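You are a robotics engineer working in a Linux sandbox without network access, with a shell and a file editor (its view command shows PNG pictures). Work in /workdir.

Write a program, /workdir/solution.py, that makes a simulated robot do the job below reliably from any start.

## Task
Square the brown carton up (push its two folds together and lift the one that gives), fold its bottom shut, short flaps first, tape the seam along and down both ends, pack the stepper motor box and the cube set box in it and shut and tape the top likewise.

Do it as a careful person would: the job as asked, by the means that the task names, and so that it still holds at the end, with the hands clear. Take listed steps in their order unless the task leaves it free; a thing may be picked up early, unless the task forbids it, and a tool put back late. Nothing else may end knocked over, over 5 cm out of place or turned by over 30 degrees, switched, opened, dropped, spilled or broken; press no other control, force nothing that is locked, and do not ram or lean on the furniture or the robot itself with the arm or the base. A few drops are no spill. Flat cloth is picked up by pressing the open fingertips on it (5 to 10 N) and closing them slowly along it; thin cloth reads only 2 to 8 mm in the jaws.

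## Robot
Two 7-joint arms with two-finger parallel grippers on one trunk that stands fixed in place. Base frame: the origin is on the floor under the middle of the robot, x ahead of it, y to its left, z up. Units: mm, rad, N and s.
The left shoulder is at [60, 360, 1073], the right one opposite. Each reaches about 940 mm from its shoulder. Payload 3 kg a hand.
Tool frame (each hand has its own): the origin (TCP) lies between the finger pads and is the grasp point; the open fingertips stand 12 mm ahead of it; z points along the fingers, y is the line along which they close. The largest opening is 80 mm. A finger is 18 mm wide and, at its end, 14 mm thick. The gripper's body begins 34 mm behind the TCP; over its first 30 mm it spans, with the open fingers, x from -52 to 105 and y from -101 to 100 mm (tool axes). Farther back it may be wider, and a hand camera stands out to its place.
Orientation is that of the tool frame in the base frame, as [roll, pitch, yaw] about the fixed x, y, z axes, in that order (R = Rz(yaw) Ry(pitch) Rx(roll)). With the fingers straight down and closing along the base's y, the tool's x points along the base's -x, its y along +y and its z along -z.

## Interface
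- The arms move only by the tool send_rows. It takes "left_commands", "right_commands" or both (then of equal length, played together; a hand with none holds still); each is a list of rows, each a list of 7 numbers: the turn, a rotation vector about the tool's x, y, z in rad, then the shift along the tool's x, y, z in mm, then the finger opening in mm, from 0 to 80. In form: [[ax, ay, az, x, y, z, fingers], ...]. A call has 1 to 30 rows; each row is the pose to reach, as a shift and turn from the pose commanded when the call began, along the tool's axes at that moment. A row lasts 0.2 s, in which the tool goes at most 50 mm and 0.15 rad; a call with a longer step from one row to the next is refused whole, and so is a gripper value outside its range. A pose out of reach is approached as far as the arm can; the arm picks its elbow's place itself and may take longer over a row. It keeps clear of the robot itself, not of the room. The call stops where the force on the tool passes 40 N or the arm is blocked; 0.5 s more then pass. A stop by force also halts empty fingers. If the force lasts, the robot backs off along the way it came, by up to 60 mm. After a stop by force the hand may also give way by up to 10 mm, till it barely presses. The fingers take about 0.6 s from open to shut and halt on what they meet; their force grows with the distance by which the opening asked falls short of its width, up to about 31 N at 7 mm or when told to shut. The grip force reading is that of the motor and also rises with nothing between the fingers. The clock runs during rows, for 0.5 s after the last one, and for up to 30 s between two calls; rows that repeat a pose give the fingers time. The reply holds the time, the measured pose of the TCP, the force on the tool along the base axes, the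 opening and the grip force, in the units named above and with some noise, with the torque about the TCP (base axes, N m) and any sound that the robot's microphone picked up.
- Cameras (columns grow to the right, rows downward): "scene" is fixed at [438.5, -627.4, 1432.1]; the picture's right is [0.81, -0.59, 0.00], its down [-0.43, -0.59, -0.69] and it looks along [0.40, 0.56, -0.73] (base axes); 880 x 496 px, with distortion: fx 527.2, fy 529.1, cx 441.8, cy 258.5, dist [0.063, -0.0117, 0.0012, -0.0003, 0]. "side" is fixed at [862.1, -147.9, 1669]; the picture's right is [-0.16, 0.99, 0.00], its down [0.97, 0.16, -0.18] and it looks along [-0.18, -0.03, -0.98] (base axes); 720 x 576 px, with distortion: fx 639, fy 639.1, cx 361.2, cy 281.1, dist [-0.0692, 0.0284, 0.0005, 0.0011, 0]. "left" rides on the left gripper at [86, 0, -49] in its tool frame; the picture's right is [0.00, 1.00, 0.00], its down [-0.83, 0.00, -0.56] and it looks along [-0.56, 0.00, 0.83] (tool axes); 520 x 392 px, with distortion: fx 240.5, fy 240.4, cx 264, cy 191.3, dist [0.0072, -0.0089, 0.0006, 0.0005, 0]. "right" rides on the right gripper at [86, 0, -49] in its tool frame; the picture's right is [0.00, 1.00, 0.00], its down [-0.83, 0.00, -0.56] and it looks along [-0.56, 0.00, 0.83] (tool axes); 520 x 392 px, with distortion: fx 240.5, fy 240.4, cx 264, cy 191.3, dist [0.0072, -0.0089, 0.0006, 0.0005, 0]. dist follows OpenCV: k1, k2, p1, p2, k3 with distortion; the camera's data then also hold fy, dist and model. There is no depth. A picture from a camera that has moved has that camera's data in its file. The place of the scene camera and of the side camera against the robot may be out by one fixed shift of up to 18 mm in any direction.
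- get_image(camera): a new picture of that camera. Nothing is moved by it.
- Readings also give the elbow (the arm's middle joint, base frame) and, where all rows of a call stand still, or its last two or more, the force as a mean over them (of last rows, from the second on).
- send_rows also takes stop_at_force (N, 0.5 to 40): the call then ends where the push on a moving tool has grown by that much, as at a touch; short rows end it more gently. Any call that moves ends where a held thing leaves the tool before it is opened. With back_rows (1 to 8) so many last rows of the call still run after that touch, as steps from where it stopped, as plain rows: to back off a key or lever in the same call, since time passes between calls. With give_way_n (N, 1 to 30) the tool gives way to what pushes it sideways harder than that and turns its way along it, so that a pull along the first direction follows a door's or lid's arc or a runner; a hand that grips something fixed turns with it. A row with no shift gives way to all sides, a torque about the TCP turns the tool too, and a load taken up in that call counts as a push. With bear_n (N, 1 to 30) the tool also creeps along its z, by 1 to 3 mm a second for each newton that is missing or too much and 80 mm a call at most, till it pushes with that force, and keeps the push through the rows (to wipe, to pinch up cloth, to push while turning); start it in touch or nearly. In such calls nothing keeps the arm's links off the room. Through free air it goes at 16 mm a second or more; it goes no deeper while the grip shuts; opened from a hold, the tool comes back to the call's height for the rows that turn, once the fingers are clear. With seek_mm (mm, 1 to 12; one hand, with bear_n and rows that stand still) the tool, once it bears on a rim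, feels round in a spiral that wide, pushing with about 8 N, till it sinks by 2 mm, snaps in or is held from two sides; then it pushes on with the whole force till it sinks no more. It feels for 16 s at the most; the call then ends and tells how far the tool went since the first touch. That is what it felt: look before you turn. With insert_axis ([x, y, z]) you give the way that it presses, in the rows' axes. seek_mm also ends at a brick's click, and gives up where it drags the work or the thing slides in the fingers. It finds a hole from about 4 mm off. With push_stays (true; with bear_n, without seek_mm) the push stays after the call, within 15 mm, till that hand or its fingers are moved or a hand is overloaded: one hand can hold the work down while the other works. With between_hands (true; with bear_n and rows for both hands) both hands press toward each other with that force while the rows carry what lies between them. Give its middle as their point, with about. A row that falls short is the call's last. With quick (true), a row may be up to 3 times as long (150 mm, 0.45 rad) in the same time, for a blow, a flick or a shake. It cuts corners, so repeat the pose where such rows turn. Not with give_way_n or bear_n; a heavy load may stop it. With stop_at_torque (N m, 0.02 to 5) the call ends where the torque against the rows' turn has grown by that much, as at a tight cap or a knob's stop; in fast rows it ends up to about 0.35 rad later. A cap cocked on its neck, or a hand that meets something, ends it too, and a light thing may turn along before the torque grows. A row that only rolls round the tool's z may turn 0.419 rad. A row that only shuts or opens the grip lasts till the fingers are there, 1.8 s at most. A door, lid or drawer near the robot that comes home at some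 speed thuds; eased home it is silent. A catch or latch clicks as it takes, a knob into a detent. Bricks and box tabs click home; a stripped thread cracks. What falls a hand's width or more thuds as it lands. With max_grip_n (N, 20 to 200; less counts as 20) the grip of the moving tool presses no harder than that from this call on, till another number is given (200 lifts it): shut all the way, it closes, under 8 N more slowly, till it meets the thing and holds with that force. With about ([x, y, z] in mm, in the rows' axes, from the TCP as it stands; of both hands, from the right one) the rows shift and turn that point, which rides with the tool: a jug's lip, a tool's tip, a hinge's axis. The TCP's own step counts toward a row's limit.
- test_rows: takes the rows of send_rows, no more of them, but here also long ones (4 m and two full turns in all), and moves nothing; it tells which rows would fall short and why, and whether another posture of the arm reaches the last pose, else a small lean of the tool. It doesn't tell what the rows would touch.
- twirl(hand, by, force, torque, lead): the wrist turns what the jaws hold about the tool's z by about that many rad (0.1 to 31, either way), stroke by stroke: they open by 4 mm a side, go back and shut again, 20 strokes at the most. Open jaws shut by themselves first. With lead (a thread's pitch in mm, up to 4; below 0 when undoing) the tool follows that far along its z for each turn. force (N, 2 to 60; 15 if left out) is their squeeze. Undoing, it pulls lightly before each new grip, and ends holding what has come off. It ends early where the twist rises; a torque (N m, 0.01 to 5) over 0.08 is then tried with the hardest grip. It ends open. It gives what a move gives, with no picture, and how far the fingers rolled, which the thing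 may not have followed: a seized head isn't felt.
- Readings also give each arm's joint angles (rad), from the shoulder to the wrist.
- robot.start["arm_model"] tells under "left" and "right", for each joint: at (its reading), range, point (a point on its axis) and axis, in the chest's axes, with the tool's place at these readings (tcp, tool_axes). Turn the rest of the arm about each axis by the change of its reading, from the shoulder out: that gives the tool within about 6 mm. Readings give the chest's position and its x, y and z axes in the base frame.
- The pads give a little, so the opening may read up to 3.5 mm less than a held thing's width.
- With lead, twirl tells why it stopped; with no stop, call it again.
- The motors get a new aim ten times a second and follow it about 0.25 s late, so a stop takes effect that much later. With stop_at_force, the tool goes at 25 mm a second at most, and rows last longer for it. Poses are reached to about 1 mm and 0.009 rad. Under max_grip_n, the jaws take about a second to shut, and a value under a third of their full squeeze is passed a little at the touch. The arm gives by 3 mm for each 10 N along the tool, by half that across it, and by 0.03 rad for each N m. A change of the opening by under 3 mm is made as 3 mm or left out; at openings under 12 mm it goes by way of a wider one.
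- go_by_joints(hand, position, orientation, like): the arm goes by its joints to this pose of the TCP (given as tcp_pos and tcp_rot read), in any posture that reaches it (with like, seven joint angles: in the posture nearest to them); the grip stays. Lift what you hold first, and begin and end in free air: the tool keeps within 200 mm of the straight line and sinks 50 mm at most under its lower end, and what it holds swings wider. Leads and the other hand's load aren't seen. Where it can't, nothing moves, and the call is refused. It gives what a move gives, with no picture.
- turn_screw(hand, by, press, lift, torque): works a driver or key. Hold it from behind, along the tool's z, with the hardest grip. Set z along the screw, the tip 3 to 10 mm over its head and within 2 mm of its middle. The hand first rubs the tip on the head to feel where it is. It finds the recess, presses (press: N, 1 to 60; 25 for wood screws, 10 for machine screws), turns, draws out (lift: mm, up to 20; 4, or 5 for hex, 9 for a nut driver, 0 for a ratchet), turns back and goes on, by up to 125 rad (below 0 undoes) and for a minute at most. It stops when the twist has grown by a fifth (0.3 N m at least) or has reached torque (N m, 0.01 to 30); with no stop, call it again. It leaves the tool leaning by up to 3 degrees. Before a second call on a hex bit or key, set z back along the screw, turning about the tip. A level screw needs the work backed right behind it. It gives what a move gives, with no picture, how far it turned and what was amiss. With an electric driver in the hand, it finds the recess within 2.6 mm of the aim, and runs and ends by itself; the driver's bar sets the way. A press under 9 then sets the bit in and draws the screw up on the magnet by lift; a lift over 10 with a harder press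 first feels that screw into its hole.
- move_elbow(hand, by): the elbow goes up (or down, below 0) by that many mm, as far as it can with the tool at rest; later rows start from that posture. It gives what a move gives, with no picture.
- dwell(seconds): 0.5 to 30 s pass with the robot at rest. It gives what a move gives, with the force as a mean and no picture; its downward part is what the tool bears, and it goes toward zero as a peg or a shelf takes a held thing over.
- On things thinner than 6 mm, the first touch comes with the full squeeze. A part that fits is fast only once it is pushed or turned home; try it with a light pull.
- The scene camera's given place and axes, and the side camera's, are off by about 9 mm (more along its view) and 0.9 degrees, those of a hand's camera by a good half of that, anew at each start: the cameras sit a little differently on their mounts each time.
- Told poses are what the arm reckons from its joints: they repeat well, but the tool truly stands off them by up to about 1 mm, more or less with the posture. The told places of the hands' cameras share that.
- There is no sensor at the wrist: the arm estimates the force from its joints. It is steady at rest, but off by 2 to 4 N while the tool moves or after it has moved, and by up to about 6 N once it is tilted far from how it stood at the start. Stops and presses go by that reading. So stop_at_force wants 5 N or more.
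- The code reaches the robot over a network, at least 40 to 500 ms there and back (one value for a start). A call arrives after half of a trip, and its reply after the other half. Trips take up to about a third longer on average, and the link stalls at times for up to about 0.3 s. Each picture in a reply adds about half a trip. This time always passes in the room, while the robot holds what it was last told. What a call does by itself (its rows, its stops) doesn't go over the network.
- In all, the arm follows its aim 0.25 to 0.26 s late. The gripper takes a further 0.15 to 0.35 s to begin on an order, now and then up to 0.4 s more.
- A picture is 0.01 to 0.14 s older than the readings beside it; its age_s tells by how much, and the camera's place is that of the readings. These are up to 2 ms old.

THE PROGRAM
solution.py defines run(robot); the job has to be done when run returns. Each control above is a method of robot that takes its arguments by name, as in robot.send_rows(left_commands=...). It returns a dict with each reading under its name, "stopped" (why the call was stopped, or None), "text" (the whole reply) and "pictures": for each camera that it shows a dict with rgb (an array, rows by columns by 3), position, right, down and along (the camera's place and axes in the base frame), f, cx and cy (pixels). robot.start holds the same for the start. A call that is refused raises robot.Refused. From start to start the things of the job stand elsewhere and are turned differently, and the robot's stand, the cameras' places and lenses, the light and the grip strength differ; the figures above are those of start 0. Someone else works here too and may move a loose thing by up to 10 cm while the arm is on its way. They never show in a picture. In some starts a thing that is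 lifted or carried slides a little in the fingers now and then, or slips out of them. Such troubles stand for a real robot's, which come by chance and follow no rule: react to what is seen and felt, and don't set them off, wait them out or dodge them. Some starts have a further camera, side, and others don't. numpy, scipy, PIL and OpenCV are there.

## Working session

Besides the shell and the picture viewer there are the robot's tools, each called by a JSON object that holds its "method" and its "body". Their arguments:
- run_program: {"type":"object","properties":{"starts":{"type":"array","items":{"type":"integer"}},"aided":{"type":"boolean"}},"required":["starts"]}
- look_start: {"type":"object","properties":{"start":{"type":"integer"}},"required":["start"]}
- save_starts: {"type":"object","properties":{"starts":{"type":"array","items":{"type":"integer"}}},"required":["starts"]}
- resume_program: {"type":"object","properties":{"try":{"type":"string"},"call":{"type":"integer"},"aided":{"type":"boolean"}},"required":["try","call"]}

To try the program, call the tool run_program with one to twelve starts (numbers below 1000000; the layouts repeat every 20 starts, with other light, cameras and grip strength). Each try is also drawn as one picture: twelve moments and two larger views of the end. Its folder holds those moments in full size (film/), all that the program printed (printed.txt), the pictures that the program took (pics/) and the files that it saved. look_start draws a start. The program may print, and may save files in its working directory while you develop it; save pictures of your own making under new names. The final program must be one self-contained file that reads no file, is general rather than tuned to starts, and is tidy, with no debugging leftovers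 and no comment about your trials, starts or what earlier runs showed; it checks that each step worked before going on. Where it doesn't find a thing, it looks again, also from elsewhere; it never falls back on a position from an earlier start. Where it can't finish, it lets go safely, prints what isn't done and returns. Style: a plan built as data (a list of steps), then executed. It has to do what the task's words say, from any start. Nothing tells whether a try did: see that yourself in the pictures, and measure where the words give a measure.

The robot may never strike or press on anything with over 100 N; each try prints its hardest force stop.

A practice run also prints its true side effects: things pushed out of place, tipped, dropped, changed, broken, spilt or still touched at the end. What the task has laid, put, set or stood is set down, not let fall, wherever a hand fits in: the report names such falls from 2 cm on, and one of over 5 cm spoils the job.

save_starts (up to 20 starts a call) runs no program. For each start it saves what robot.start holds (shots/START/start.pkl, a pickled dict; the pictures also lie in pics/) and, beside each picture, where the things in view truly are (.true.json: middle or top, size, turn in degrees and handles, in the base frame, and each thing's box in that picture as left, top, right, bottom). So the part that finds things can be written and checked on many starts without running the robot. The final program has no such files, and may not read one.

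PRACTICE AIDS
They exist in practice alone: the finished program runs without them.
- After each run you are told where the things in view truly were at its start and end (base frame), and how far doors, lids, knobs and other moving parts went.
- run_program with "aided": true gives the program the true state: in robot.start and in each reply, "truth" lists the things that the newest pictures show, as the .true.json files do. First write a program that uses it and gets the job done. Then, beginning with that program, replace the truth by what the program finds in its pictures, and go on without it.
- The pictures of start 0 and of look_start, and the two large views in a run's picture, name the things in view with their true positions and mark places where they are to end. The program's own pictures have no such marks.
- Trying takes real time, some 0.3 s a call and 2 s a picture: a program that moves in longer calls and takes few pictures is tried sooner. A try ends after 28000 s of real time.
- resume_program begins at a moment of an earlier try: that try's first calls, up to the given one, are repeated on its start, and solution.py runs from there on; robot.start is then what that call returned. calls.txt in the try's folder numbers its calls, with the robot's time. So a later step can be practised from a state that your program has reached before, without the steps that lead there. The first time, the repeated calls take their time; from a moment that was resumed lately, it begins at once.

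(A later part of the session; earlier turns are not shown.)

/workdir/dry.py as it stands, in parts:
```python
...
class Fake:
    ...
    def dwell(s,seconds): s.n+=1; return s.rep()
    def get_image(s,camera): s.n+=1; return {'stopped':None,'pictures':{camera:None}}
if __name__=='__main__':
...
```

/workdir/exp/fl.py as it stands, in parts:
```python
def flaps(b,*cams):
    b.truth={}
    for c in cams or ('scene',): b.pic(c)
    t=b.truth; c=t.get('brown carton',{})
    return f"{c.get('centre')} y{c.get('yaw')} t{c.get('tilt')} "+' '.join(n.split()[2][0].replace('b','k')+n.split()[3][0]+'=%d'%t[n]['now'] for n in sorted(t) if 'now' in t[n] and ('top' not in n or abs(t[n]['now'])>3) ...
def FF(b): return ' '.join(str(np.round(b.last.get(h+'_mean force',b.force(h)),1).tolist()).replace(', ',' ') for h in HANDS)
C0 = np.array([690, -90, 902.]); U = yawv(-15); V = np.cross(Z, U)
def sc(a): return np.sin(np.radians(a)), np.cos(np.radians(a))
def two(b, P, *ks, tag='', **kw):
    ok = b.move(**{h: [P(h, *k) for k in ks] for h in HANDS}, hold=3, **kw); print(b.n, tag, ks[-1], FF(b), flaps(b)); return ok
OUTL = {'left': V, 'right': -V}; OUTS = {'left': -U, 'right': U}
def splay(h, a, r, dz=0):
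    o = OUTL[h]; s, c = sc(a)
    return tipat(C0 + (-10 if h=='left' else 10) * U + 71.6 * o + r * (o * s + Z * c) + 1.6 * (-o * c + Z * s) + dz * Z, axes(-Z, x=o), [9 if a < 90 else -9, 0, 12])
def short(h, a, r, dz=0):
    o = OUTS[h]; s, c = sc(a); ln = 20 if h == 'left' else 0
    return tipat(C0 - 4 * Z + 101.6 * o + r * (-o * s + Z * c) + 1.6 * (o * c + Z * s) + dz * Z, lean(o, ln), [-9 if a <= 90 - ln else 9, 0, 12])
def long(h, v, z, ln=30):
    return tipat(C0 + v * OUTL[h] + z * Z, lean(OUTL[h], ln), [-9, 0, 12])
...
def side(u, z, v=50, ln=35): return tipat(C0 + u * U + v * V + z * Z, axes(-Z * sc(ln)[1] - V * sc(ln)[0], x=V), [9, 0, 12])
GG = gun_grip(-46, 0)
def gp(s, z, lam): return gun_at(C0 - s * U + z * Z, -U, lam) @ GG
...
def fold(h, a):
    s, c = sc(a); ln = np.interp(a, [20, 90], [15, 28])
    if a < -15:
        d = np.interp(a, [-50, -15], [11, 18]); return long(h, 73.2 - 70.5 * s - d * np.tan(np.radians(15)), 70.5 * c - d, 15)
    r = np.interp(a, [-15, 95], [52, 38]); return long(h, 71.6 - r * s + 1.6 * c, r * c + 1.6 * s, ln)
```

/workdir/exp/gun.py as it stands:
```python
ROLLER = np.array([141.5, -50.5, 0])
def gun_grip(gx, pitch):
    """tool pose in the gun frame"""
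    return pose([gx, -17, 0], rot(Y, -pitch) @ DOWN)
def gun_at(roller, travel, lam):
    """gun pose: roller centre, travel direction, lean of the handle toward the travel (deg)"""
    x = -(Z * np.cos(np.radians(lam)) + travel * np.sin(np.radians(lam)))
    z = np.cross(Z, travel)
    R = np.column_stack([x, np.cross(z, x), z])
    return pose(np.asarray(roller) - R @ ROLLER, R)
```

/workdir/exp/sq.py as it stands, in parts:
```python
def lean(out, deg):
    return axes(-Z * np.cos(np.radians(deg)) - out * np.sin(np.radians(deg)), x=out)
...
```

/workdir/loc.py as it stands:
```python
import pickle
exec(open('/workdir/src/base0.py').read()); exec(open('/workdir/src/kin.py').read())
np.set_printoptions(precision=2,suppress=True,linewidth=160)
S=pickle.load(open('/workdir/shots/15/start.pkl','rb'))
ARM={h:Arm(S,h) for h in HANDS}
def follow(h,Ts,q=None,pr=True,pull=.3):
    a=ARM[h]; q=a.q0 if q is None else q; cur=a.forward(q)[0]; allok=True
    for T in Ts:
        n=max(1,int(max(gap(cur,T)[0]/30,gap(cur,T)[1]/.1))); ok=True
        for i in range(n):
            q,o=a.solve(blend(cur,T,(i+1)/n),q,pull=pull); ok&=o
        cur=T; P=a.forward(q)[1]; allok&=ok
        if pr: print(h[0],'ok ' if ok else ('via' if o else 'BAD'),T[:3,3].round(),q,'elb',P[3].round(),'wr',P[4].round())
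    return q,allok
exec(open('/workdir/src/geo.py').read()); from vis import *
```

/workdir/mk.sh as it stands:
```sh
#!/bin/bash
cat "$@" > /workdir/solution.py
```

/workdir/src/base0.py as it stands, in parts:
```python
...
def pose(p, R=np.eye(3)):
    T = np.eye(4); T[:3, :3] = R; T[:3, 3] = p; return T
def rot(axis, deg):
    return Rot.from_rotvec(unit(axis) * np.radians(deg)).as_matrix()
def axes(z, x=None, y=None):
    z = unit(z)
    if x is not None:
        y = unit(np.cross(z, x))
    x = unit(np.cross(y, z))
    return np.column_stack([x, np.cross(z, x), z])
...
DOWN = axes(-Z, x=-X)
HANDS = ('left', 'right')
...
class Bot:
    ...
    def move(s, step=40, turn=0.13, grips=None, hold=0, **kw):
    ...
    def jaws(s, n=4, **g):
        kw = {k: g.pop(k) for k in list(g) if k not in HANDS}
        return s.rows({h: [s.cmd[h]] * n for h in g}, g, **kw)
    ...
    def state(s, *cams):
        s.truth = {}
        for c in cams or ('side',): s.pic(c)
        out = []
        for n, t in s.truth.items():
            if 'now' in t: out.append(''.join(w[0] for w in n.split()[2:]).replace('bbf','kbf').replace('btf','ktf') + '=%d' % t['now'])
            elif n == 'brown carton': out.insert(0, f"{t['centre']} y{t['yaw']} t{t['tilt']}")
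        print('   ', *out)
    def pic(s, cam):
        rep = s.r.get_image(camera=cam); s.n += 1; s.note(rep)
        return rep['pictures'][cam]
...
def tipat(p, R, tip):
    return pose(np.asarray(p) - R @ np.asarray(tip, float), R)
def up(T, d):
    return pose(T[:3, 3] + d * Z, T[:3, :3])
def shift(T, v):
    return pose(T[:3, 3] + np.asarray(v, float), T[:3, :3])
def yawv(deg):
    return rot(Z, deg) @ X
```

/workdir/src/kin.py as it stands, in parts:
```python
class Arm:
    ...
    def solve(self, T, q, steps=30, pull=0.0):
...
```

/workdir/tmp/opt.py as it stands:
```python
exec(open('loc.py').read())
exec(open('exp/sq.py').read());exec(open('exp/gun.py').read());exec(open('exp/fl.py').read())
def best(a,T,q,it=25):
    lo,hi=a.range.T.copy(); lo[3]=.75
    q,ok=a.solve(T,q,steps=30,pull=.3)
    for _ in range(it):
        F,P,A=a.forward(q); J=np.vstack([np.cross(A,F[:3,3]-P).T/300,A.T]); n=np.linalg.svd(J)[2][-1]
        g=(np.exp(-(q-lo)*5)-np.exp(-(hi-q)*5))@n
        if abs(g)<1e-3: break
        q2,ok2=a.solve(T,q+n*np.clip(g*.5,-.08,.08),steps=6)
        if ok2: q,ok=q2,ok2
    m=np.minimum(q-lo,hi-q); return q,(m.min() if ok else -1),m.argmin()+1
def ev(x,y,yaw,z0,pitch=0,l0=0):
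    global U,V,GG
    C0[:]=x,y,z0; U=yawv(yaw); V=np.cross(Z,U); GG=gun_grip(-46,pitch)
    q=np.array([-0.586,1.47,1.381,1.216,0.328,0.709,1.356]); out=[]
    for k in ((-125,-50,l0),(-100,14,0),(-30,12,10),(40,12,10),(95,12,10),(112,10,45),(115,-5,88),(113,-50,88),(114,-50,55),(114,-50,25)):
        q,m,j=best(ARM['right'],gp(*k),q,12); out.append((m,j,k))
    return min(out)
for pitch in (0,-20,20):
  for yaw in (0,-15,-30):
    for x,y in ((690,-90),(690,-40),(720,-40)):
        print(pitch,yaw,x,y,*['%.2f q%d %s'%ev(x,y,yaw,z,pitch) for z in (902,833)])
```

View /workdir/tmp/m.png

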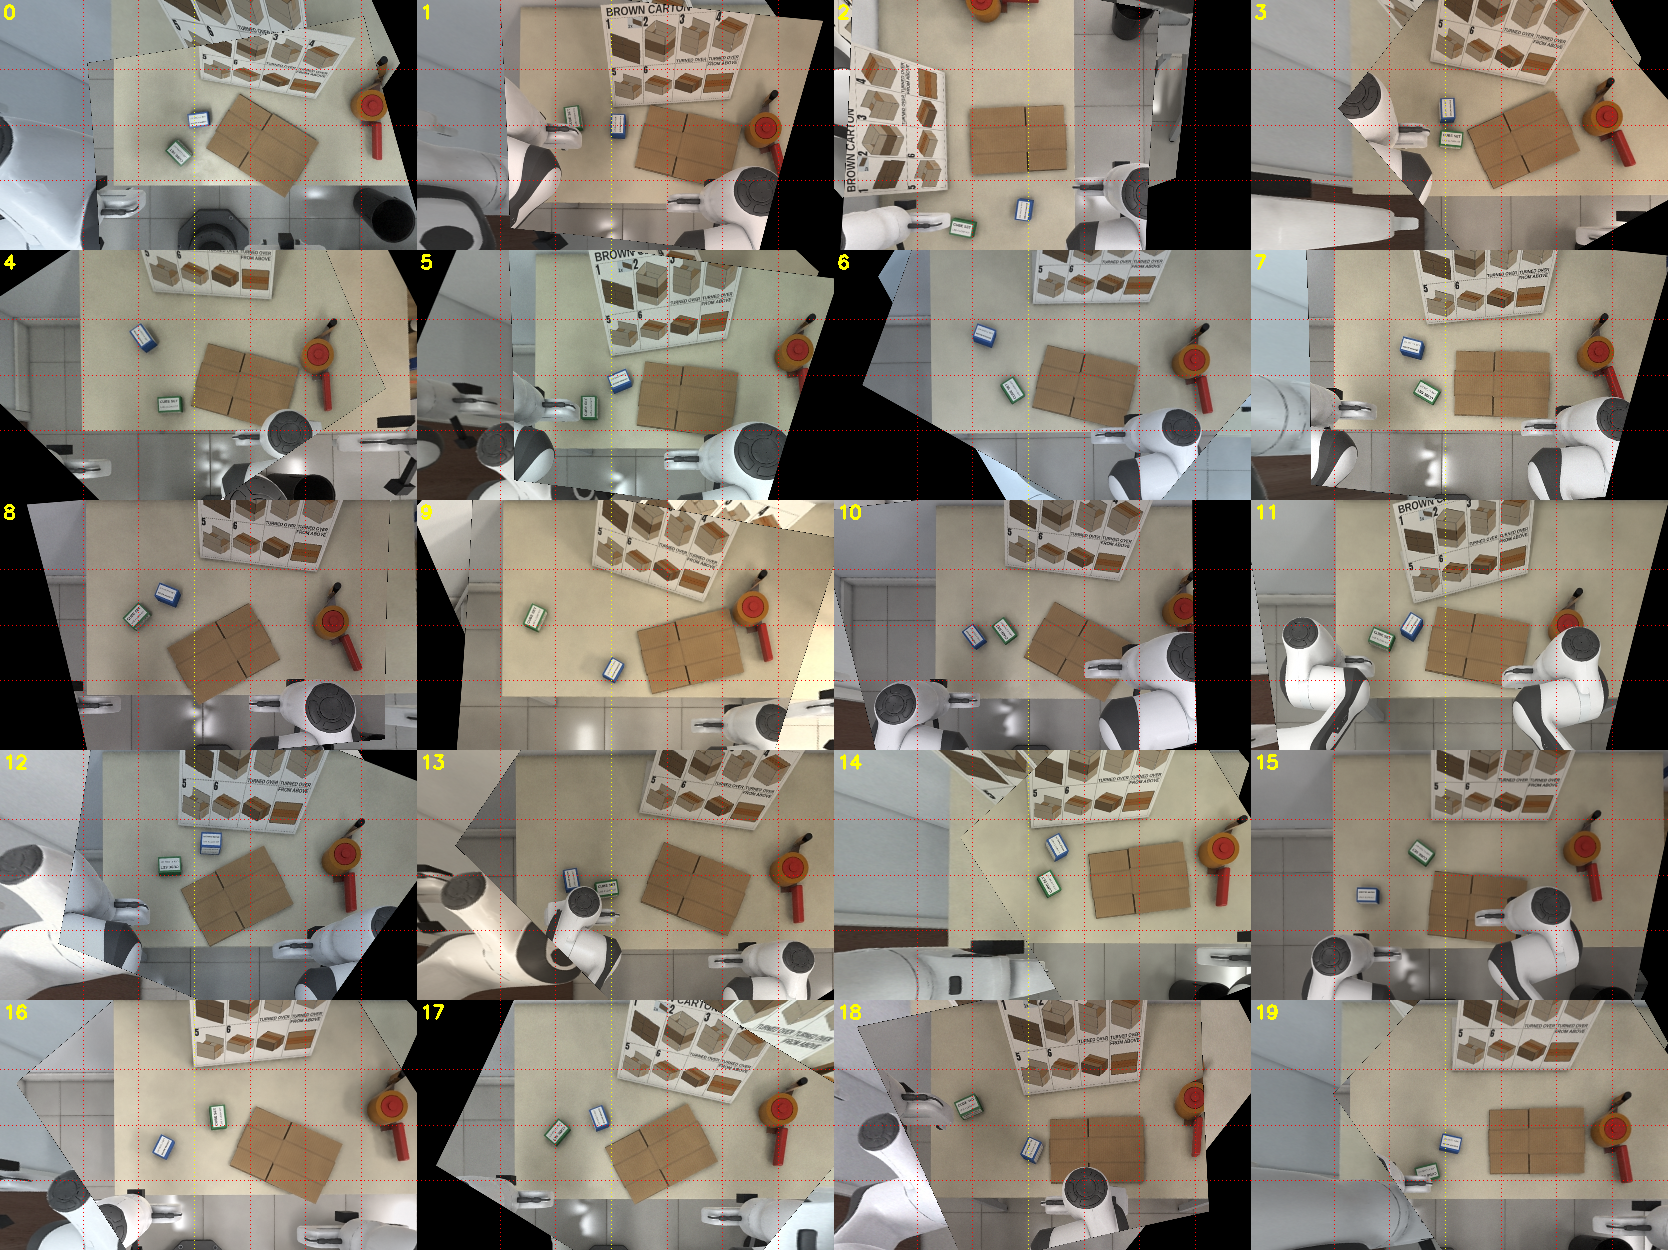

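```bash
cd /workdir
cat > exp/tn.py <<'E'
def snd(b): return ' '.join(l.replace('heard: ','') for l in b.last['text'].split('\n') if 'hear' in l)
def station(x,y,yaw,z):
    global U,V
    C0[:]=x,y,z; U=yawv(yaw); V=np.cross(Z,U); OUTL.update(left=V,right=-V); OUTS.update(left=-U,right=U)
def clamp(h,p,yaw,psi,v):
    o=yawv(yaw+90)*(1 if h=='left' else -1)
    return tipat(np.asarray(p)+v*o, rot(yawv(yaw+90),psi)@lean(o,45),[-9,0,12])
def tumble(b,p0,y0,p1,y1,corners,psi0,first=True):
    P=lambda *k:{h:clamp(h,*k) for h in HANDS}
    def go(ks,**kw): b.move(**{h:[clamp(h,*k) for k in ks] for h in HANDS},**kw)
    go([(p0,y0,psi0,100)],grips={'left':40,'right':40}); go([(p0,y0,psi0,80),(p0,y0,psi0,73.2-6)],step=4,hold=3); print(b.n,'clamp',FF(b))
    ks=[]
    for a in range(0,91,10):
        s,c=sc(a); z=740+12-min(-u*s+w*c for u,w in corners); t=a/90
        ks.append(([*(p0[:2]+(p1[:2]-p0[:2])*t),z],y0+(y1-y0)*t,psi0+a,67.2))
    go(ks[:1],step=4); go(ks[1:],step=15,turn=.09,hold=2); print(b.n,'air',FF(b),flaps(b))
    go([(p1,y1,psi0+90,67.2)],step=3,hold=2); print(b.n,'down',FF(b))
    go([(p1,y1,psi0+90,78)],step=3); go([(p1,y1,psi0+90,100)]); print(b.n,flaps(b))
E
cat > exp/e21.py <<'E'
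N0=175
def run(robot):
    try: go(robot)
    except SystemExit: pass
def go(robot):
    b = Bot(robot); b.grip={'left':40,'right':0}; C0[:2]=703.5,-94
    G = pose([850, -500, 769], rot(Z, 8))
    b.move(left=side(0,120,200,40),right=[gp(150,40,25),shift(gp(60,60,0),-200*V),pose([680,-460,1000],DOWN),up(G@GG,100),up(G@GG,15)],step=30)
    b.move(right=up(G@GG,.5),step=3,hold=3); print(FF(b)); b.jaws(right=50); b.move(right=up(G@GG,120)); b.state('right'); print(b.truth.get('red tape gun'))
    p0=np.array([706.5,-93,858.6]); p1=np.array([700,-70,843.2])
    b.move(**{h:up(clamp(h,p0,-12,-60,130),60) for h in HANDS})
    tumble(b,p0,-12,p1,-15,[(u,w) for u in (-103.2,103.2) for w in (45,-118.6)],-60)
    p1=p1-18*yawv(-15)
    b.move(**{h:clamp(h,p1,-15,-15,110) for h in HANDS})
    tumble(b,p1,-15,np.array([690,-45,740+63.]),-15,[(u,w) for u in (63,-100.6) for w in (103.2,-103.2)],-65)
    b.move(**{h:up(b.cmd[h],150) for h in HANDS}); print(flaps(b,'scene','side'),b.q('left'),b.q('right'))
E
./mk.sh src/base0.py exp/sq.py exp/gun.py exp/fl.py exp/tn.py exp/e21.py
cat > mkst.py <<'E'
"""python mkst.py 'Tleft expr' 'ql' 'Tright expr' 'qr' -> tmp/st.pkl (uses solution.py's helpers)"""
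import sys
exec(open('loc.py').read()); src=open('solution.py').read(); exec(src); exec(sys.argv[1])
st={}
for h,T,q in (('left',eval(sys.argv[2]),eval(sys.argv[3])),('right',eval(sys.argv[4]),eval(sys.argv[5]))):
    q,ok=ARM[h].solve(T,np.array(q),steps=200,pull=.1); print(ok,q)
    st.update({h+'_tcp_pos':T[:3,3].tolist(),h+'_tcp_rot':Rot.from_matrix(T[:3,:3]).as_euler('xyz').tolist(),h+'_opening':21.8,h+'_joint angles':q.tolist()})
pickle.dump(st,open('tmp/st.pkl','wb'))
E
python -W ignore mkst.py 'C0[:2]=703.5,-94' 'side(0,60,90,40)' '[0,.5,0,1.7,0,1.1,-1]' 'gp(160,-50,35)' '[-0.937,1.73,0.892,2.581,-1.052,-0.494,0.428]'; python -W ignore dry.py tmp/st.pkl | grep -E '#|Err|STEP'; tail -3 runs/022_start15/calls.txt
```

```text
True [ 0.05  0.8   0.46  1.31  0.43  1.05 -1.67]
True [-1.06  1.59  1.37  2.7  -0.38 -0.34  1.15]
  #7 BAD {'right': (14, 14)} (258, 'fin', 'fin') l m0.39 [735.  49. 920.] [-0.6  1.3  1.3  1.9  0.4 -0.1 -3. ] r m0.00 [ 675. -234.  920.] [-1.   1.2  1.2  2.4 -0.2 -0.6 -2.3]
  #8 BAD {'right': (0, 1)} (199, 'fin', 'fin') l m0.23 [729.  20. 860.] [-0.6  1.5  1.2  1.8  0.1 -0.2 -2.8] r m0.00 [ 681. -205.  860.] [-1.   1.4  1.1  2.3 -0.2 -0.6 -2.5]
  #9 BAD {'right': (0, 11)} (135, 'fin', 'fin') l m0.23 [722. -12. 860.] [-0.5  1.5  1.2  1.8 -0.3 -0.2 -2.4] r m0.00 [ 688. -173.  860.] [-0.9  1.4  1.2  2.2 -0.1 -0.6 -2.5]
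  #10 BAD {'right': (0, 2)} (135, 'fin', 'fin') l m0.25 [722. -12. 872.] [-0.5  1.5  1.1  1.8 -0.3 -0.2 -2.3] r m0.00 [ 688. -173.  872.] [-0.9  1.4  1.2  2.2 -0.1 -0.6 -2.5]
  #11 BAD {'right': (0, 0), 'left': (17, 19)} (132, 'fin', 'fin') l m0.00 [722.   9. 857.] [-0.   1.3  0.8  0.8  0.   1.5 -1.3] r m0.00 [ 680. -150.  857.] [-0.5  0.9  0.8  1.8  0.4  0.8 -1.3]
  #13 BAD {'left': (0, 5)} (132, 'fin', 'fin') l m0.00 [722.   9. 845.] [-0.   1.4  0.8  0.8  0.   1.5 -1.3] r m0.82 [ 680. -150.  845.] [-0.5  0.9  0.7  1.7  0.5  0.8 -1.4]
  #14 BAD {'left': (0, 3)} (138, 'fin', 'fin') l m0.00 [725.  19. 845.] [-0.1  1.4  0.8  0.8  0.   1.5 -1.3] r m0.83 [ 677. -160.  845.] [-0.5  0.9  0.7  1.8  0.5  0.9 -1.4]
  #15 BAD {'left': (0, 0)} (198, 'fin', 'fin') l m0.00 [731.  41. 845.] [-0.1  1.4  0.8  0.8  0.   1.5 -1.3] r m0.88 [ 671. -181.  845.] [-0.5  0.9  0.7  1.8  0.5  0.9 -1.4]
  #17  {} (201, 'fin', 'fin') l m0.05 [714.  55. 845.] [-0.2  0.9  0.6  1.6  0.6  0.6 -2.2] r m0.55 [ 650. -186.  845.] [-0.8  0.9  1.1  2.2  0.7 -0.  -2.2]
  #18 BAD {'right': (3, 6)} (207, 'fin', 'fin') l m0.12 [710.  46. 844.] [-0.7  1.6  1.3  1.9  0.  -0.2 -2.9] r m0.00 [ 651. -176.  844.] [-1.1  1.7  1.2  2.3 -0.1 -0.6 -2.9]
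  #19 BAD {'right': (0, 11)} (144, 'fin', 'fin') l m0.11 [702.  14. 844.] [-0.6  1.6  1.2  1.9 -0.4 -0.2 -2.5] r m0.00 [ 660. -144.  844.] [-1.   1.7  1.2  2.2 -0.1 -0.6 -2.9]
  #20 BAD {'right': (0, 2)} (143, 'fin', 'fin') l m0.13 [702.  14. 856.] [-0.6  1.6  1.2  1.9 -0.5 -0.2 -2.4] r m0.00 [ 660. -144.  856.] [-0.9  1.6  1.2  2.2 -0.2 -0.6 -2.7]
  #21 BAD {'right': (0, 3)} (132, 'fin', 'fin') l m0.14 [712.  34. 817.] [-0.   1.3  0.6  0.9  0.2  1.4 -1.5] r m0.00 [ 670. -124.  817.] [-0.5  0.9  0.8  1.8  0.4  0.7 -1.4]
173 442.0 s get_image
174 442.1 s get_image
175 442.1 s get_image
```

```bash
cd /workdir; cat > tmp/o2.py <<'E'
exec(open('tmp/opt.py').read().split('def ev')[0])
def clamp(h,p,yaw,psi,v,ln):
    o=yawv(yaw+90)*(1 if h=='left' else -1)
    return tipat(np.asarray(p)+v*o, rot(yawv(yaw+90),psi)@lean(o,ln),[-9,0,12])
for p,yaw in (((690,-45,830),-15),((690,-45,830),0),((660,-45,830),-15),((700,-90,830),-15)):
  for ln in (45,55,65):
    s=''
    for h in HANDS:
        q0=np.array([0,1,.8,1.5,0,.8,-1.6]); q0,_,_=best(ARM[h],clamp(h,p,yaw,-20,70,ln),q0); ok=[]
        for rng in (range(-20,-95,-5),range(-20,70,5)):
            q=q0
            for psi in rng:
                q,m,j=best(ARM[h],clamp(h,p,yaw,psi,70,ln),q,6)
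                if m<.06: break
                ok.append(psi)
        s+=f' {h} {min(ok)}..{max(ok)}'
    print(p,yaw,ln,s)
E
python -W ignore tmp/o2.py
```

```text
(690, -45, 830) -15 45  left -65..25 right -35..65
(690, -45, 830) -15 55  left -70..30 right -45..65
(690, -45, 830) -15 65  left -75..40 right -70..65
(690, -45, 830) 0 45  left -50..55 right -65..60
(690, -45, 830) 0 55  left -75..65 right -60..65
(690, -45, 830) 0 65  left -55..65 right -65..65
(660, -45, 830) -15 45  left -65..35 right -30..65
(660, -45, 830) -15 55  left -65..45 right -35..65
(660, -45, 830) -15 65  left -75..60 right -65..65
(700, -90, 830) -15 45  left -65..20 right -40..65
(700, -90, 830) -15 55  left -65..20 right -50..65
(700, -90, 830) -15 65  left -75..25 right -45..65
```

```bash
cd /workdir; python - <<'E'
s=open('exp/tn.py').read()
s=s.replace("rot(yawv(yaw+90),psi)@lean(o,45)","rot(yawv(yaw+90),psi[0] if h=='left' else psi[1])@lean(o,50)").replace("    P=lambda *k:{h:clamp(h,*k) for h in HANDS}\n","    psi0=np.array(psi0)\n").replace("{'left':40,'right':40}","{'left':28,'right':28}")
open('exp/tn.py','w').write(s)
s=open('exp/e21.py').read()
s=s[:s.index("    p0=np.array")]+'''    p0=np.array([706.5,-93,858.6]); p1=np.array([695,-45,843.2])
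    b.move(**{h:up(clamp(h,p0,-12,(-55,-35),130),60) for h in HANDS})
    tumble(b,p0,-12,p1,-4,[(u,w) for u in (-103.2,103.2) for w in (45,-118.6)],(-55,-35))
    p1=p1-25*yawv(-4)
    b.move(**{h:clamp(h,p1,-4,(-15,0),110) for h in HANDS})
    tumble(b,p1,-4,np.array([685,-40,740+70.]),-15,[(u,w) for u in (70,-93.6) for w in (103.2,-103.2)],(-60,-52))
    b.move(**{h:up(clamp(h,[685,-40,810],-15,(10,20),110),120) for h in HANDS}); print(flaps(b,'scene','side'),b.q('left'),b.q('right'))
'''
open('exp/e21.py','w').write(s)
E
./mk.sh src/base0.py exp/sq.py exp/gun.py exp/fl.py exp/tn.py exp/e21.py; python -W ignore dry.py tmp/st.pkl | grep -E '#|Err|STEP'
```

```text
  #24  {} (138, 'fin', 'fin') l m0.08 [709.  50. 811.] [ 0.   1.3  0.4  0.9  0.5  1.5 -1.5] r m0.68 [ 661. -130.  811.] [-0.5  1.   0.8  1.7  0.5  0.8 -1.4]
  #25  {} (198, 'fin', 'fin') l m0.06 [715.  71. 811.] [ 0.   1.3  0.4  0.9  0.5  1.5 -1.5] r m0.74 [ 656. -151.  811.] [-0.5  1.   0.8  1.8  0.5  0.9 -1.4]
```

{"method": "resume_program", "body": {"try": "022_start15", "call": 175, "aided": true}}

```text
start 15: the program ran to its end; ended at 496 s after 29 calls; force stops 0; side effects: none; picture: runs/023_start15/film.png
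truly, at the start (base frame, mm): brown carton middle [693.0, -51.0, 742.0], turned -97.0 degrees; stepper motor box middle [727.0, 267.0, 765.0], turned -92.0 degrees; brown carton inside top [653.0, -46.0, 813.0], turned -97.0 degrees; cube set box middle [880.0, 78.0, 755.0], turned 52.0 degrees; brown carton back bottom flap middle [595.0, -180.0, 751.0], turned to 0.0 degrees (shut 90.0, open 0.0); brown carton back wall middle [675.0, -190.0, 751.0], turned to 178.0 degrees (shut 90.0, open 0.0); brown carton right wall middle [672.0, -220.0, 744.0], turned to 2.0 degrees (shut 90.0, open 0.0); brown carton back top flap middle [756.0, -200.0, 751.0], turned to 0.0 degrees (shut 90.0, open 0.0); brown carton front bottom flap middle [612.0, -41.0, 742.0], turned to 0.0 degrees (shut 90.0, open 0.0); brown carton right top flap middle [749.0, -229.0, 744.0], turned to -0.0 degrees (shut 90.0, open 0.0); brown carton left bottom flap middle [619.0, -12.0, 748.0], turned to 0.0 degrees (shut 90.0, open 0.0); brown carton left wall middle [696.0, -21.0, 748.0], turned to 2.0 degrees (shut 90.0, open 0.0); brown carton front top flap middle [773.0, -61.0, 742.0], turned to 0.0 degrees (shut 90.0, open 0.0); brown carton left top flap middle [773.0, -31.0, 748.0], turned to 0.0 degrees (shut 90.0, open 0.0)
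truly, at the end (base frame, mm): brown carton middle [704.0, 29.0, 787.0], turned -16.0 degrees; stepper motor box middle [727.0, 267.0, 765.0], turned -92.0 degrees; brown carton inside top [684.0, -40.0, 748.0], turned -16.0 degrees; cube set box middle [880.0, 78.0, 755.0], turned 52.0 degrees; brown carton front top flap middle [704.0, 29.0, 869.0], turned to 0.2 degrees (shut 90.0, open 0.0); brown carton back top flap middle [668.0, -109.0, 869.0], turned to 1.1 degrees (shut 90.0, open 0.0); brown carton back wall middle [668.0, -110.0, 787.0], turned to 91.5 degrees (shut 90.0, open 0.0); brown carton left top flap middle [588.0, -13.0, 865.0], turned to 0.1 degrees (shut 90.0, open 0.0); brown carton right top flap middle [784.0, -68.0, 865.0], turned to 0.0 degrees (shut 90.0, open 0.0); brown carton front bottom flap middle [694.0, -5.0, 742.0], turned to 90.5 degrees (shut 90.0, open 0.0); brown carton back bottom flap middle [678.0, -76.0, 742.0], turned to 90.2 degrees (shut 90.0, open 0.0); brown carton left wall middle [588.0, -13.0, 787.0], turned to 88.5 degrees (shut 90.0, open 0.0); brown carton right wall middle [784.0, -68.0, 787.0], turned to 88.5 degrees (shut 90.0, open 0.0); brown carton left bottom flap middle [622.0, -22.0, 748.0], turned to 93.7 degrees (shut 90.0, open 0.0); brown carton right bottom flap middle [749.0, -59.0, 748.0], turned to 93.4 degrees (shut 90.0, open 0.0); red tape gun middle [851.0, -501.0, 769.0], turned 8.0 degrees
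truly, parts that move: brown carton back bottom flap turns from 90 (shut) to 0 (open) degrees: 0 at the start, 0 to 90.6 on the way, 90.2 at the end; brown carton back wall turns from 90 (shut) to 0 (open) degrees: 178 at the start, 91.5 to 178 on the way, 91.5 at the end; brown carton right wall turns from 90 (shut) to 0 (open) degrees: 2 at the start, 2 to 88.5 on the way, 88.5 at the end; brown carton back top flap turns from 90 (shut) to 0 (open) degrees: 0 at the start, 0 to 1.2 on the way, 1.1 at the end; brown carton front bottom flap turns from 90 (shut) to 0 (open) degrees: 0 at the start, 0 to 90.6 on the way, 90.5 at the end; brown carton right top flap turns from 90 (shut) to 0 (open) degrees: -0 at the start, -0 to -0 on the way, 0 at the end; brown carton left bottom flap turns from 90 (shut) to 0 (open) degrees: 0 at the start, 0 to 96 on the way, 93.7 at the end; brown carton left wall turns from 90 (shut) to 0 (open) degrees: 2 at the start, 2 to 88.5 on the way, 88.5 at the end
[1.6 -0.2 -4.1] [-1.6 -1.2 -0.0]
    [724.0, -23.0, 856.0] y168.0 t90 fbf=90 lbf=96 rbf=95 kbf=90 lw=88 rw=88 ftf=0 bw=91 ltf=0 rtf=0 ktf=1
{'name': 'red tape gun', 'centre': [851.0, -501.0, 769.0], 'size': [307.0, 125.0, 58.0], 'yaw': 8.0, 'tilt': 0, 'foot_top_z': [740.0, 798.0], 'handles': [[761.0, -531.0, 769.0]]}
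184 clamp [2.7 11.8 -1.0] [-2.0 -11.9 0.0]
186 air [1.6 11.6 -3.6] [-0.6 -11.4 1.8] [699.0, 27.0, 852.0] y-7.0 t90 kb=90 fb=90 lb=95 lw=88 rb=94 rw=88
188 down [2.1 10.6 1.4] [-2.3 -12.4 4.2]
190 [700.0, 27.0, 844.0] y-95.0 t91 kb=90 fb=90 lb=95 lw=88 rb=94 rw=88
194 clamp [0.5 11.9 -0.8] [1.2 -11.8 1.8]
196 air [3.1 13.4 -2.0] [-2.8 -8.6 1.5] [704.0, 30.0, 798.0] y-15.0 t90 kb=90 fb=90 lb=93 lw=88 rb=93 rw=88
198 down [2.2 13.6 -0.2] [-3.3 -11.7 3.2]
200 [704.0, 29.0, 787.0] y-16.0 t90 kb=90 fb=90 lb=93 lw=88 rb=93 rw=88
[704.0, 29.0, 787.0] y-16.0 t90 kb=90 fb=90 lb=93 lw=88 rb=93 rw=88 [-0.447  1.089  0.988  1.382  0.04   1.133 -1.524] [-1.005  1.121  1.281  2.046 -0.218  0.613 -0.977]
```

```bash
cd /workdir
cat exp/e13.py exp/e15.py exp/e16.py; tail -2 runs/023_start15/calls.txt
```

```text
N0=17
def run(robot):
    b = Bot(robot); b.grip['right']=0
    T=b.cmd['right']; g=-U
    F = pose(C0 + (231.5 - 18 - 162) * Z - 71 * V + 12 * g, axes(-Z, x=g))
    b.move(right=[up(T, 30), up(blend(T, F, .5), 90), up(F, 30)], step=30)
    b.move(right=F, step=10); b.jaws(right=40); b.move(right=up(F, 50)); print(flaps(b,'scene','right'))
    b.move(**{h:splay(h,-6,55,50) for h in HANDS},grips={'left':50,'right':50})
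    two(b,splay,(-6,55),(20,55),(45,55),(60,55),step=10); b.dwell(30); two(b,splay,(30,55),(10,55),step=10)
    two(b,splay,(30,55),(60,55),step=10); b.dwell(60); two(b,splay,(30,55),(10,55),(10,55,50),step=10)
    way={'left':[C0+110*V-60*U+105*Z,C0+60*V-120*U+100*Z],'right':[C0-110*V+60*U+105*Z,C0-60*V+110*U+85*Z]}
    b.move(**{h:[pose(way[h][0],axes(-Z,x=2*OUTL[h]+OUTS[h])),pose(way[h][1],axes(-Z,x=OUTL[h]+2*OUTS[h])),short(h,-10,55,28)] for h in HANDS},grips={'left':0,'right':0})
    two(b,short,(-10,55),step=15)
    two(b,short,(20,55),(45,50),(70,45),(90,36),step=8); two(b,short,(60,50),(25,55),step=10)
    two(b,short,(60,50),(90,36),(105,22),(120,28),(135,34),step=8); two(b,short,(105,22),(90,36),(50,50),step=10)
    two(b,short,(90,36),(105,22),(135,30),step=8); two(b,short,(150,36),(165,40),step=3,stop_at_force=12)
    b.move(**{h:up(b.cmd[h],80) for h in HANDS},step=15); print(b.n,flaps(b))
N0=46
def arc(h,a,r):
    s,c=sc(a); return long(h,71.6-r*s+1.6*c,r*c+1.6*s)
def run(robot):
    try: go(robot)
    except SystemExit: pass
def go(robot):
    b = Bot(robot); b.grip={'left':0,'right':0}; C0[:2]=694,-91
    def mid(z): return tipat(C0+50*V+z*Z,axes(-Z,x=V),[0,0,12])
    b.move(left=[up(b.cmd['left'],60),pose(C0+50*V-70*U+100*Z,axes(-Z,x=V-U)),mid(85),mid(85)],right=[up(b.cmd['right'],60),pose(C0-70*V+90*U+95*Z,axes(-Z,x=U-V)),long('right',135,85),long('right',125,35)],grips={'left':80,'right':50})
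    b.move(left=[mid(35),mid(-6)],step=10,hold=2); print(b.n,FF(b),flaps(b))
    b.move(right=[long('right',95,42),long('right',73,50),arc('right',20,50),arc('right',45,48),arc('right',70,44),arc('right',93,40)],step=8,hold=2); print(b.n,FF(b),flaps(b))
    b.move(left=[mid(85),long('left',135,85),long('left',125,35)],grips={'left':50},step=20); print(b.n,FF(b),flaps(b))
    b.move(left=[long('left',95,42),long('left',73,50),arc('left',20,50),arc('left',45,48),arc('left',70,44),arc('left',93,40)],step=8,hold=2); print(b.n,FF(b),flaps(b))
    b.move(**{h:[arc(h,60,44),long(h,80,50),long(h,110,100)] for h in HANDS},step=15); print(b.n,flaps(b,'scene','side'))
    G = pose([850, -500, 769], rot(Z, 8))
    b.move(left=[pose(C0+60*V-80*U+100*Z,lean(unit(V-U),25)),hold(-75,75)],right=[pose(C0-250*V+120*Z,DOWN),up(G@GG,150)],grips={'left':40,'right':50})
    b.move(left=hold(-75,10),right=up(G@GG,40),step=8,hold=2); print(b.n,FF(b),flaps(b))
    b.move(left=hold(-75,-3),right=G@GG,step=4,hold=3); print(b.n,FF(b),flaps(b))
    b.jaws(right=0,n=5)
    b.move(right=[up(G@GG,30),up(G@GG,100),pose([680,-460,1000],DOWN)],step=25)
    b.move(right=[shift(gp(-60,60,0),-200*V),gp(-135,20,0),gp(-135,-60,0)],step=30,hold=3); gs(b,'ready','scene','right'); print(b.q('right'))
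    for s in (-118,-114,-110,-106): b.move(right=gp(s,-60,0),step=4,hold=3); gs(b,f's{s}')
    for z in (-50,-30,-6): b.move(right=gp(-108,z,0),step=4,hold=3); gs(b,f'z{z}','scene')
    b.move(right=[gp(-106,4,0),gp(-98,10,0),gp(-85,10,0)],step=4,hold=3); gs(b,'corner','scene','left','right')
    b.move(right=gp(-40,10,0),step=5,hold=3); gs(b,'top','scene')
    b.move(right=gp(10,10,0),step=5,hold=3); gs(b,'top','scene','left','right','side')
N0=48
def arc(h,a,r):
    s,c=sc(a); return long(h,71.6-r*s+1.6*c,r*c+1.6*s)
def run(robot):
    try: go(robot)
    except SystemExit: pass
def go(robot):
    b = Bot(robot); b.grip={'left':0,'right':0}; C0[:2]=693,-91
    two(b,short,(150,31),(168,32),step=3); b.dwell(25); print(FF(b),flaps(b))
    b.move(**{h:[short(h,130,28),short(h,90,30),short(h,90,30,80)] for h in HANDS},step=15); print(b.n,flaps(b))
    way={'left':[C0+50*V-100*U+100*Z,C0+120*V-50*U+100*Z],'right':[C0-50*V+100*U+95*Z,C0-120*V+50*U+100*Z]}
    b.move(**{h:[pose(way[h][0],axes(-Z,x=OUTL[h]+2*OUTS[h])),pose(way[h][1],axes(-Z,x=2*OUTL[h]+OUTS[h])),long(h,135,80),long(h,125,35)] for h in HANDS},grips={'left':50,'right':50})
    two(b,long,(95,48),(73,58),step=8); two(b,arc,(20,56),(40,52),step=4); two(b,arc,(70,44),(94,40),step=6)
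    b.move(**{h:[arc(h,60,44),long(h,80,50),long(h,110,100)] for h in HANDS},step=15); print(b.n,flaps(b,'scene','side'))
    t=b.truth; C0[:2]=((np.array(t['brown carton']['centre'])+t['brown carton back wall']['centre'])/2)[:2]; print(C0)
    G = pose([850, -500, 769], rot(Z, 8))
    b.move(left=[pose(C0+60*V-80*U+100*Z,lean(unit(V-U),25)),hold(-75,75)],right=[pose(C0-250*V+120*Z,DOWN),up(G@GG,150)],grips={'left':40,'right':50})
    b.move(left=hold(-75,10),right=up(G@GG,40),step=8,hold=2); print(b.n,FF(b),flaps(b))
    b.move(left=hold(-75,-3),right=G@GG,step=4,hold=3); print(b.n,FF(b),flaps(b))
    b.jaws(right=0,n=5)
    b.move(right=[up(G@GG,30),up(G@GG,100),pose([680,-460,1000],DOWN)],step=25)
    b.move(right=[shift(gp(-60,60,0),-200*V),gp(-135,20,0),gp(-135,-60,0)],step=30,hold=3); gs(b,'ready','scene','right'); print(b.q('right'))
    for s in (-118,-114,-110,-106): b.move(right=gp(s,-60,0),step=4,hold=3); gs(b,f's{s}')
    for z in (-50,-30,-6): b.move(right=gp(-108,z,0),step=4,hold=3); gs(b,f'z{z}','scene')
    b.move(right=[gp(-106,4,0),gp(-98,10,0),gp(-85,10,0)],step=4,hold=3); gs(b,'corner','scene','left','right')
    b.move(right=gp(-40,10,0),step=5,hold=3); gs(b,'top','scene')
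    b.move(right=gp(10,10,0),step=5,hold=3); gs(b,'top','scene','left','right','side')
203 495.6 s get_image
204 495.7 s get_image
```

```bash
cd /workdir; cat > exp/e22.py <<'E'
N0=204
def run(robot):
    try: go(robot)
    except SystemExit: pass
def thing(b,n,cam='scene'):
    b.pic(cam); t=b.truth[n]; return np.array(t['centre'],float),t['yaw'],t['tilt']
def go(robot):
    b = Bot(robot); b.grip={'left':28,'right':28}; station(686,-40.5,-15.5,833.6)
    P=lambda x,y,z:tipat([x,y,z],lean(yawv(128),35),[9,0,12])
    b.move(left=[P(780,200,930),P(880,78,850),P(880,78,778)],grips={'left':14}); b.move(left=P(880,78,771),step=3,hold=3); print(FF(b))
    b.move(left=P(880,78,767),step=3,hold=3); print(FF(b))
    b.move(left=P(810,170,767),step=8,hold=3); print(FF(b),thing(b,'cube set box'))
    b.move(left=[P(810,170,790),P(760,170,980)])
    b.move(**{h:splay(h,-6,55,50) for h in HANDS},grips={'left':50,'right':50})
    two(b,splay,(-6,55),(20,55),(45,55),(72,55),step=10); two(b,splay,(30,55),(10,55),(10,55,60),step=10)
    b.move(right=pose([600,-330,1050],DOWN))
    c,yaw,_=thing(b,'cube set box'); e=yawv(yaw); e=e if e@(c-[60,360,0])>0 else -e
    T=tipat(c-26*e+3*Z,lean(-e,18),[0,0,12])
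    b.move(left=[pose([720,170,980],T[:3,:3]),up(T,60)],grips={'left':78}); b.pic('left'); b.move(left=T,step=10); b.jaws(left=0,n=5); b.move(left=up(T,40),step=15,hold=3); print('cube',FF(b),b.last['left_opening'])
    D=lambda u,z,s=-1:pose(C0+u*U+(z-C0[2])*Z,axes(-Z,x=s*U))
    b.move(left=[up(T,220),D(17,990),D(17,900)],hold=3); print(FF(b),thing(b,'cube set box'))
    for z in (860,830,815,806): b.move(left=D(17,z),step=6,hold=3); print(z,FF(b),flaps(b))
    b.pic('left'); print(thing(b,'cube set box','left'))
    b.jaws(left=75); b.move(left=[D(17,860),D(17,990)],step=15); print(flaps(b),thing(b,'cube set box','left'))
    c,yaw,_=thing(b,'stepper motor box'); e=yawv(yaw); e=e if e[1]>0 else -e
    T=pose(c+5*e+24*Z,axes(-Z,x=e))
    b.move(left=[up(T,200),up(T,50)],grips={'left':75}); b.move(left=T,step=10,hold=3); print(FF(b)); b.jaws(left=0,n=5); b.move(left=up(T,40),step=15,hold=3); print('stepper',FF(b),b.last['left_opening'])
    b.move(left=[up(T,200),D(-38,990,1),D(-38,880,1)],hold=3)
    for z in (830,810,803): b.move(left=D(-38,z,1),step=6,hold=3); print(z,FF(b),flaps(b))
    b.jaws(left=70); b.move(left=[D(-38,860,1),D(-38,990,1)],step=15); print(flaps(b),thing(b,'stepper motor box','left'),b.q('left'))
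    b.move(left=[pose(C0+40*V-60*U+160*Z,axes(-Z,x=V)),short('left',-10,55,80)],right=[pose(C0-160*V+100*U+180*Z,axes(-Z,x=-V)),short('right',-10,55,80)],grips={'left':0,'right':0}); b.pic('side')
    two(b,short,(-10,55),step=15); two(b,short,(20,55),(45,50),(70,45),(90,40),(108,36),step=8)
    b.move(**{h:[short(h,80,40),short(h,50,45),short(h,50,45,70)] for h in HANDS},step=15); print(b.n,flaps(b))
    def mid(z,v=52): return tipat(C0+v*V+z*Z,axes(-Z,x=V),[0,0,12])
    b.move(left=[pose(C0+50*V-70*U+120*Z,axes(-Z,x=V-U)),mid(100),mid(70)],right=[pose(C0-70*V+90*U+115*Z,axes(-Z,x=U-V)),long('right',150,100,15),long('right',150,30,15)],grips={'left':80,'right':50})
    for z in (0,-20,-25,-29): b.move(left=mid(z),step=6,hold=3); print(b.n,z,FF(b),flaps(b))
    b.move(right=[fold('right',a) for a in (-60,-50,-35,-25,-15,0,20,40,60,80,95)],step=7,hold=3); print(b.n,FF(b),flaps(b))
    b.move(left=[mid(100),long('left',150,100,15),long('left',150,30,15)],grips={'left':50},step=20); print(b.n,FF(b),flaps(b))
    b.move(left=[fold('left',a) for a in (-60,-50,-35,-25,-15,0,20,40,60,80,95)],step=7,hold=3); print(b.n,FF(b),flaps(b))
    b.move(**{h:[fold(h,60),long(h,80,50),long(h,110,100)] for h in HANDS},step=15); print(b.n,flaps(b,'scene','side'))
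E
sed -i "s/d = np.interp(a, \[-50, -15\], \[11, 18\])/d = np.interp(a, [-50, -15], [11, 18])/" exp/fl.py
./mk.sh src/base0.py exp/sq.py exp/gun.py exp/fl.py exp/tn.py exp/e22.py
python - <<'E'
s=open('dry.py').read()
s=s.replace("def get_image(s,camera): s.n+=1; return {'stopped':None,'pictures':{camera:None}}","def get_image(s,camera): s.n+=1; return {'stopped':None,'pictures':{camera:None},'truth':eval(os.environ.get('TRUTH','[]'))}")
open('dry.py','w').write(s)
E
python -W ignore mkst.py 'pass' 'up(clamp("left",[685,-40,810],-15,(10,20),110),120)' '[-0.447,1.089,0.988,1.382,0.04,1.133,-1.524]' 'up(clamp("right",[685,-40,810],-15,(10,20),110),120)' '[-1.005,1.121,1.281,2.046,-0.218,0.613,-0.977]'; TRUTH="[dict(name='cube set box',centre=[810,170,755],yaw=52,tilt=0),dict(name='stepper motor box',centre=[727,267,765],yaw=-92,tilt=0)]" python -W ignore dry.py tmp/st.pkl | grep -E '#|Err|STEP'
```

```text
True [-0.44  1.09  0.98  1.38  0.05  1.13 -1.53]
True [-1.    1.12  1.28  2.04 -0.21  0.62 -0.99]
  #1  {} (221, 'hand', 'fin') l m0.03 [880.  78. 793.] [ 0.2  1.3  0.3  0.8  0.2  0.5 -0.9]
  #2  {} (233, 'hand', 'fin') l m0.01 [880.  78. 786.] [ 0.2  1.4  0.3  0.8  0.2  0.5 -0.9]
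  #3  {} (235, 'hand', 'fin') l m0.00 [880.  78. 782.] [ 0.1  1.4  0.3  0.8  0.2  0.5 -0.9]
  #4  {} (238, 'hand', 'fin') l m0.08 [810. 170. 782.] [-0.1  1.   0.4  1.5  0.4  0.3 -1.2]
  #7  {} (5, 'cam', 'cam') l m0.64 [691.  15. 950.] [ 0.3  0.7  0.2  1.4 -0.2  1.1 -1.3] r m0.72 [681. -96. 950.] [-0.2  0.6  0.7  1.7 -0.5  1.  -0.6]
  #8  {} (5, 'cam', 'cam') l m0.64 [707.  72. 864.] [ 0.3  0.7  0.2  1.5 -0.2  0.9 -1.3] r m0.87 [ 665. -153.  864.] [-0.2  0.6  0.6  1.8 -0.5  0.8 -0.7]
  #51 BAD {'right': (25, 25)} (83, 'wr', 'fore') l m0.67 [565.  -7. 972.] [ 0.5  0.2  0.2  2.1 -0.4  0.5  0.7] r m0.00 [803. -73. 975.] [ 0.3  1.   0.   0.8 -0.   1.3 -2.5]
  #53 BAD {'right': (0, 2)} (84, 'wr', 'fore') l m0.88 [565.  -7. 892.] [ 0.5  0.4  0.1  2.2 -0.5  0.3  0.8] r m0.00 [803. -73. 895.] [ 0.3  1.1  0.2  0.8 -0.2  1.3 -2.4]
  #71  {} (24, 'cam', 'cam') l m0.58 [729. 115. 873.] [ 0.   0.8  0.3  1.5  0.1  0.9 -1.6]
```

```bash
cd /workdir; sed -i "s/ln = 20 if h == 'left' else 0/ln = 20 if h == 'left' else -7/" exp/fl.py; ./mk.sh src/base0.py exp/sq.py exp/gun.py exp/fl.py exp/tn.py exp/e22.py; TRUTH="[dict(name='cube set box',centre=[810,170,755],yaw=52,tilt=0),dict(name='stepper motor box',centre=[727,267,765],yaw=-92,tilt=0)]" python -W ignore dry.py tmp/st.pkl | grep -E 'BAD|Err|STEP'
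```

```text
(no output)
```

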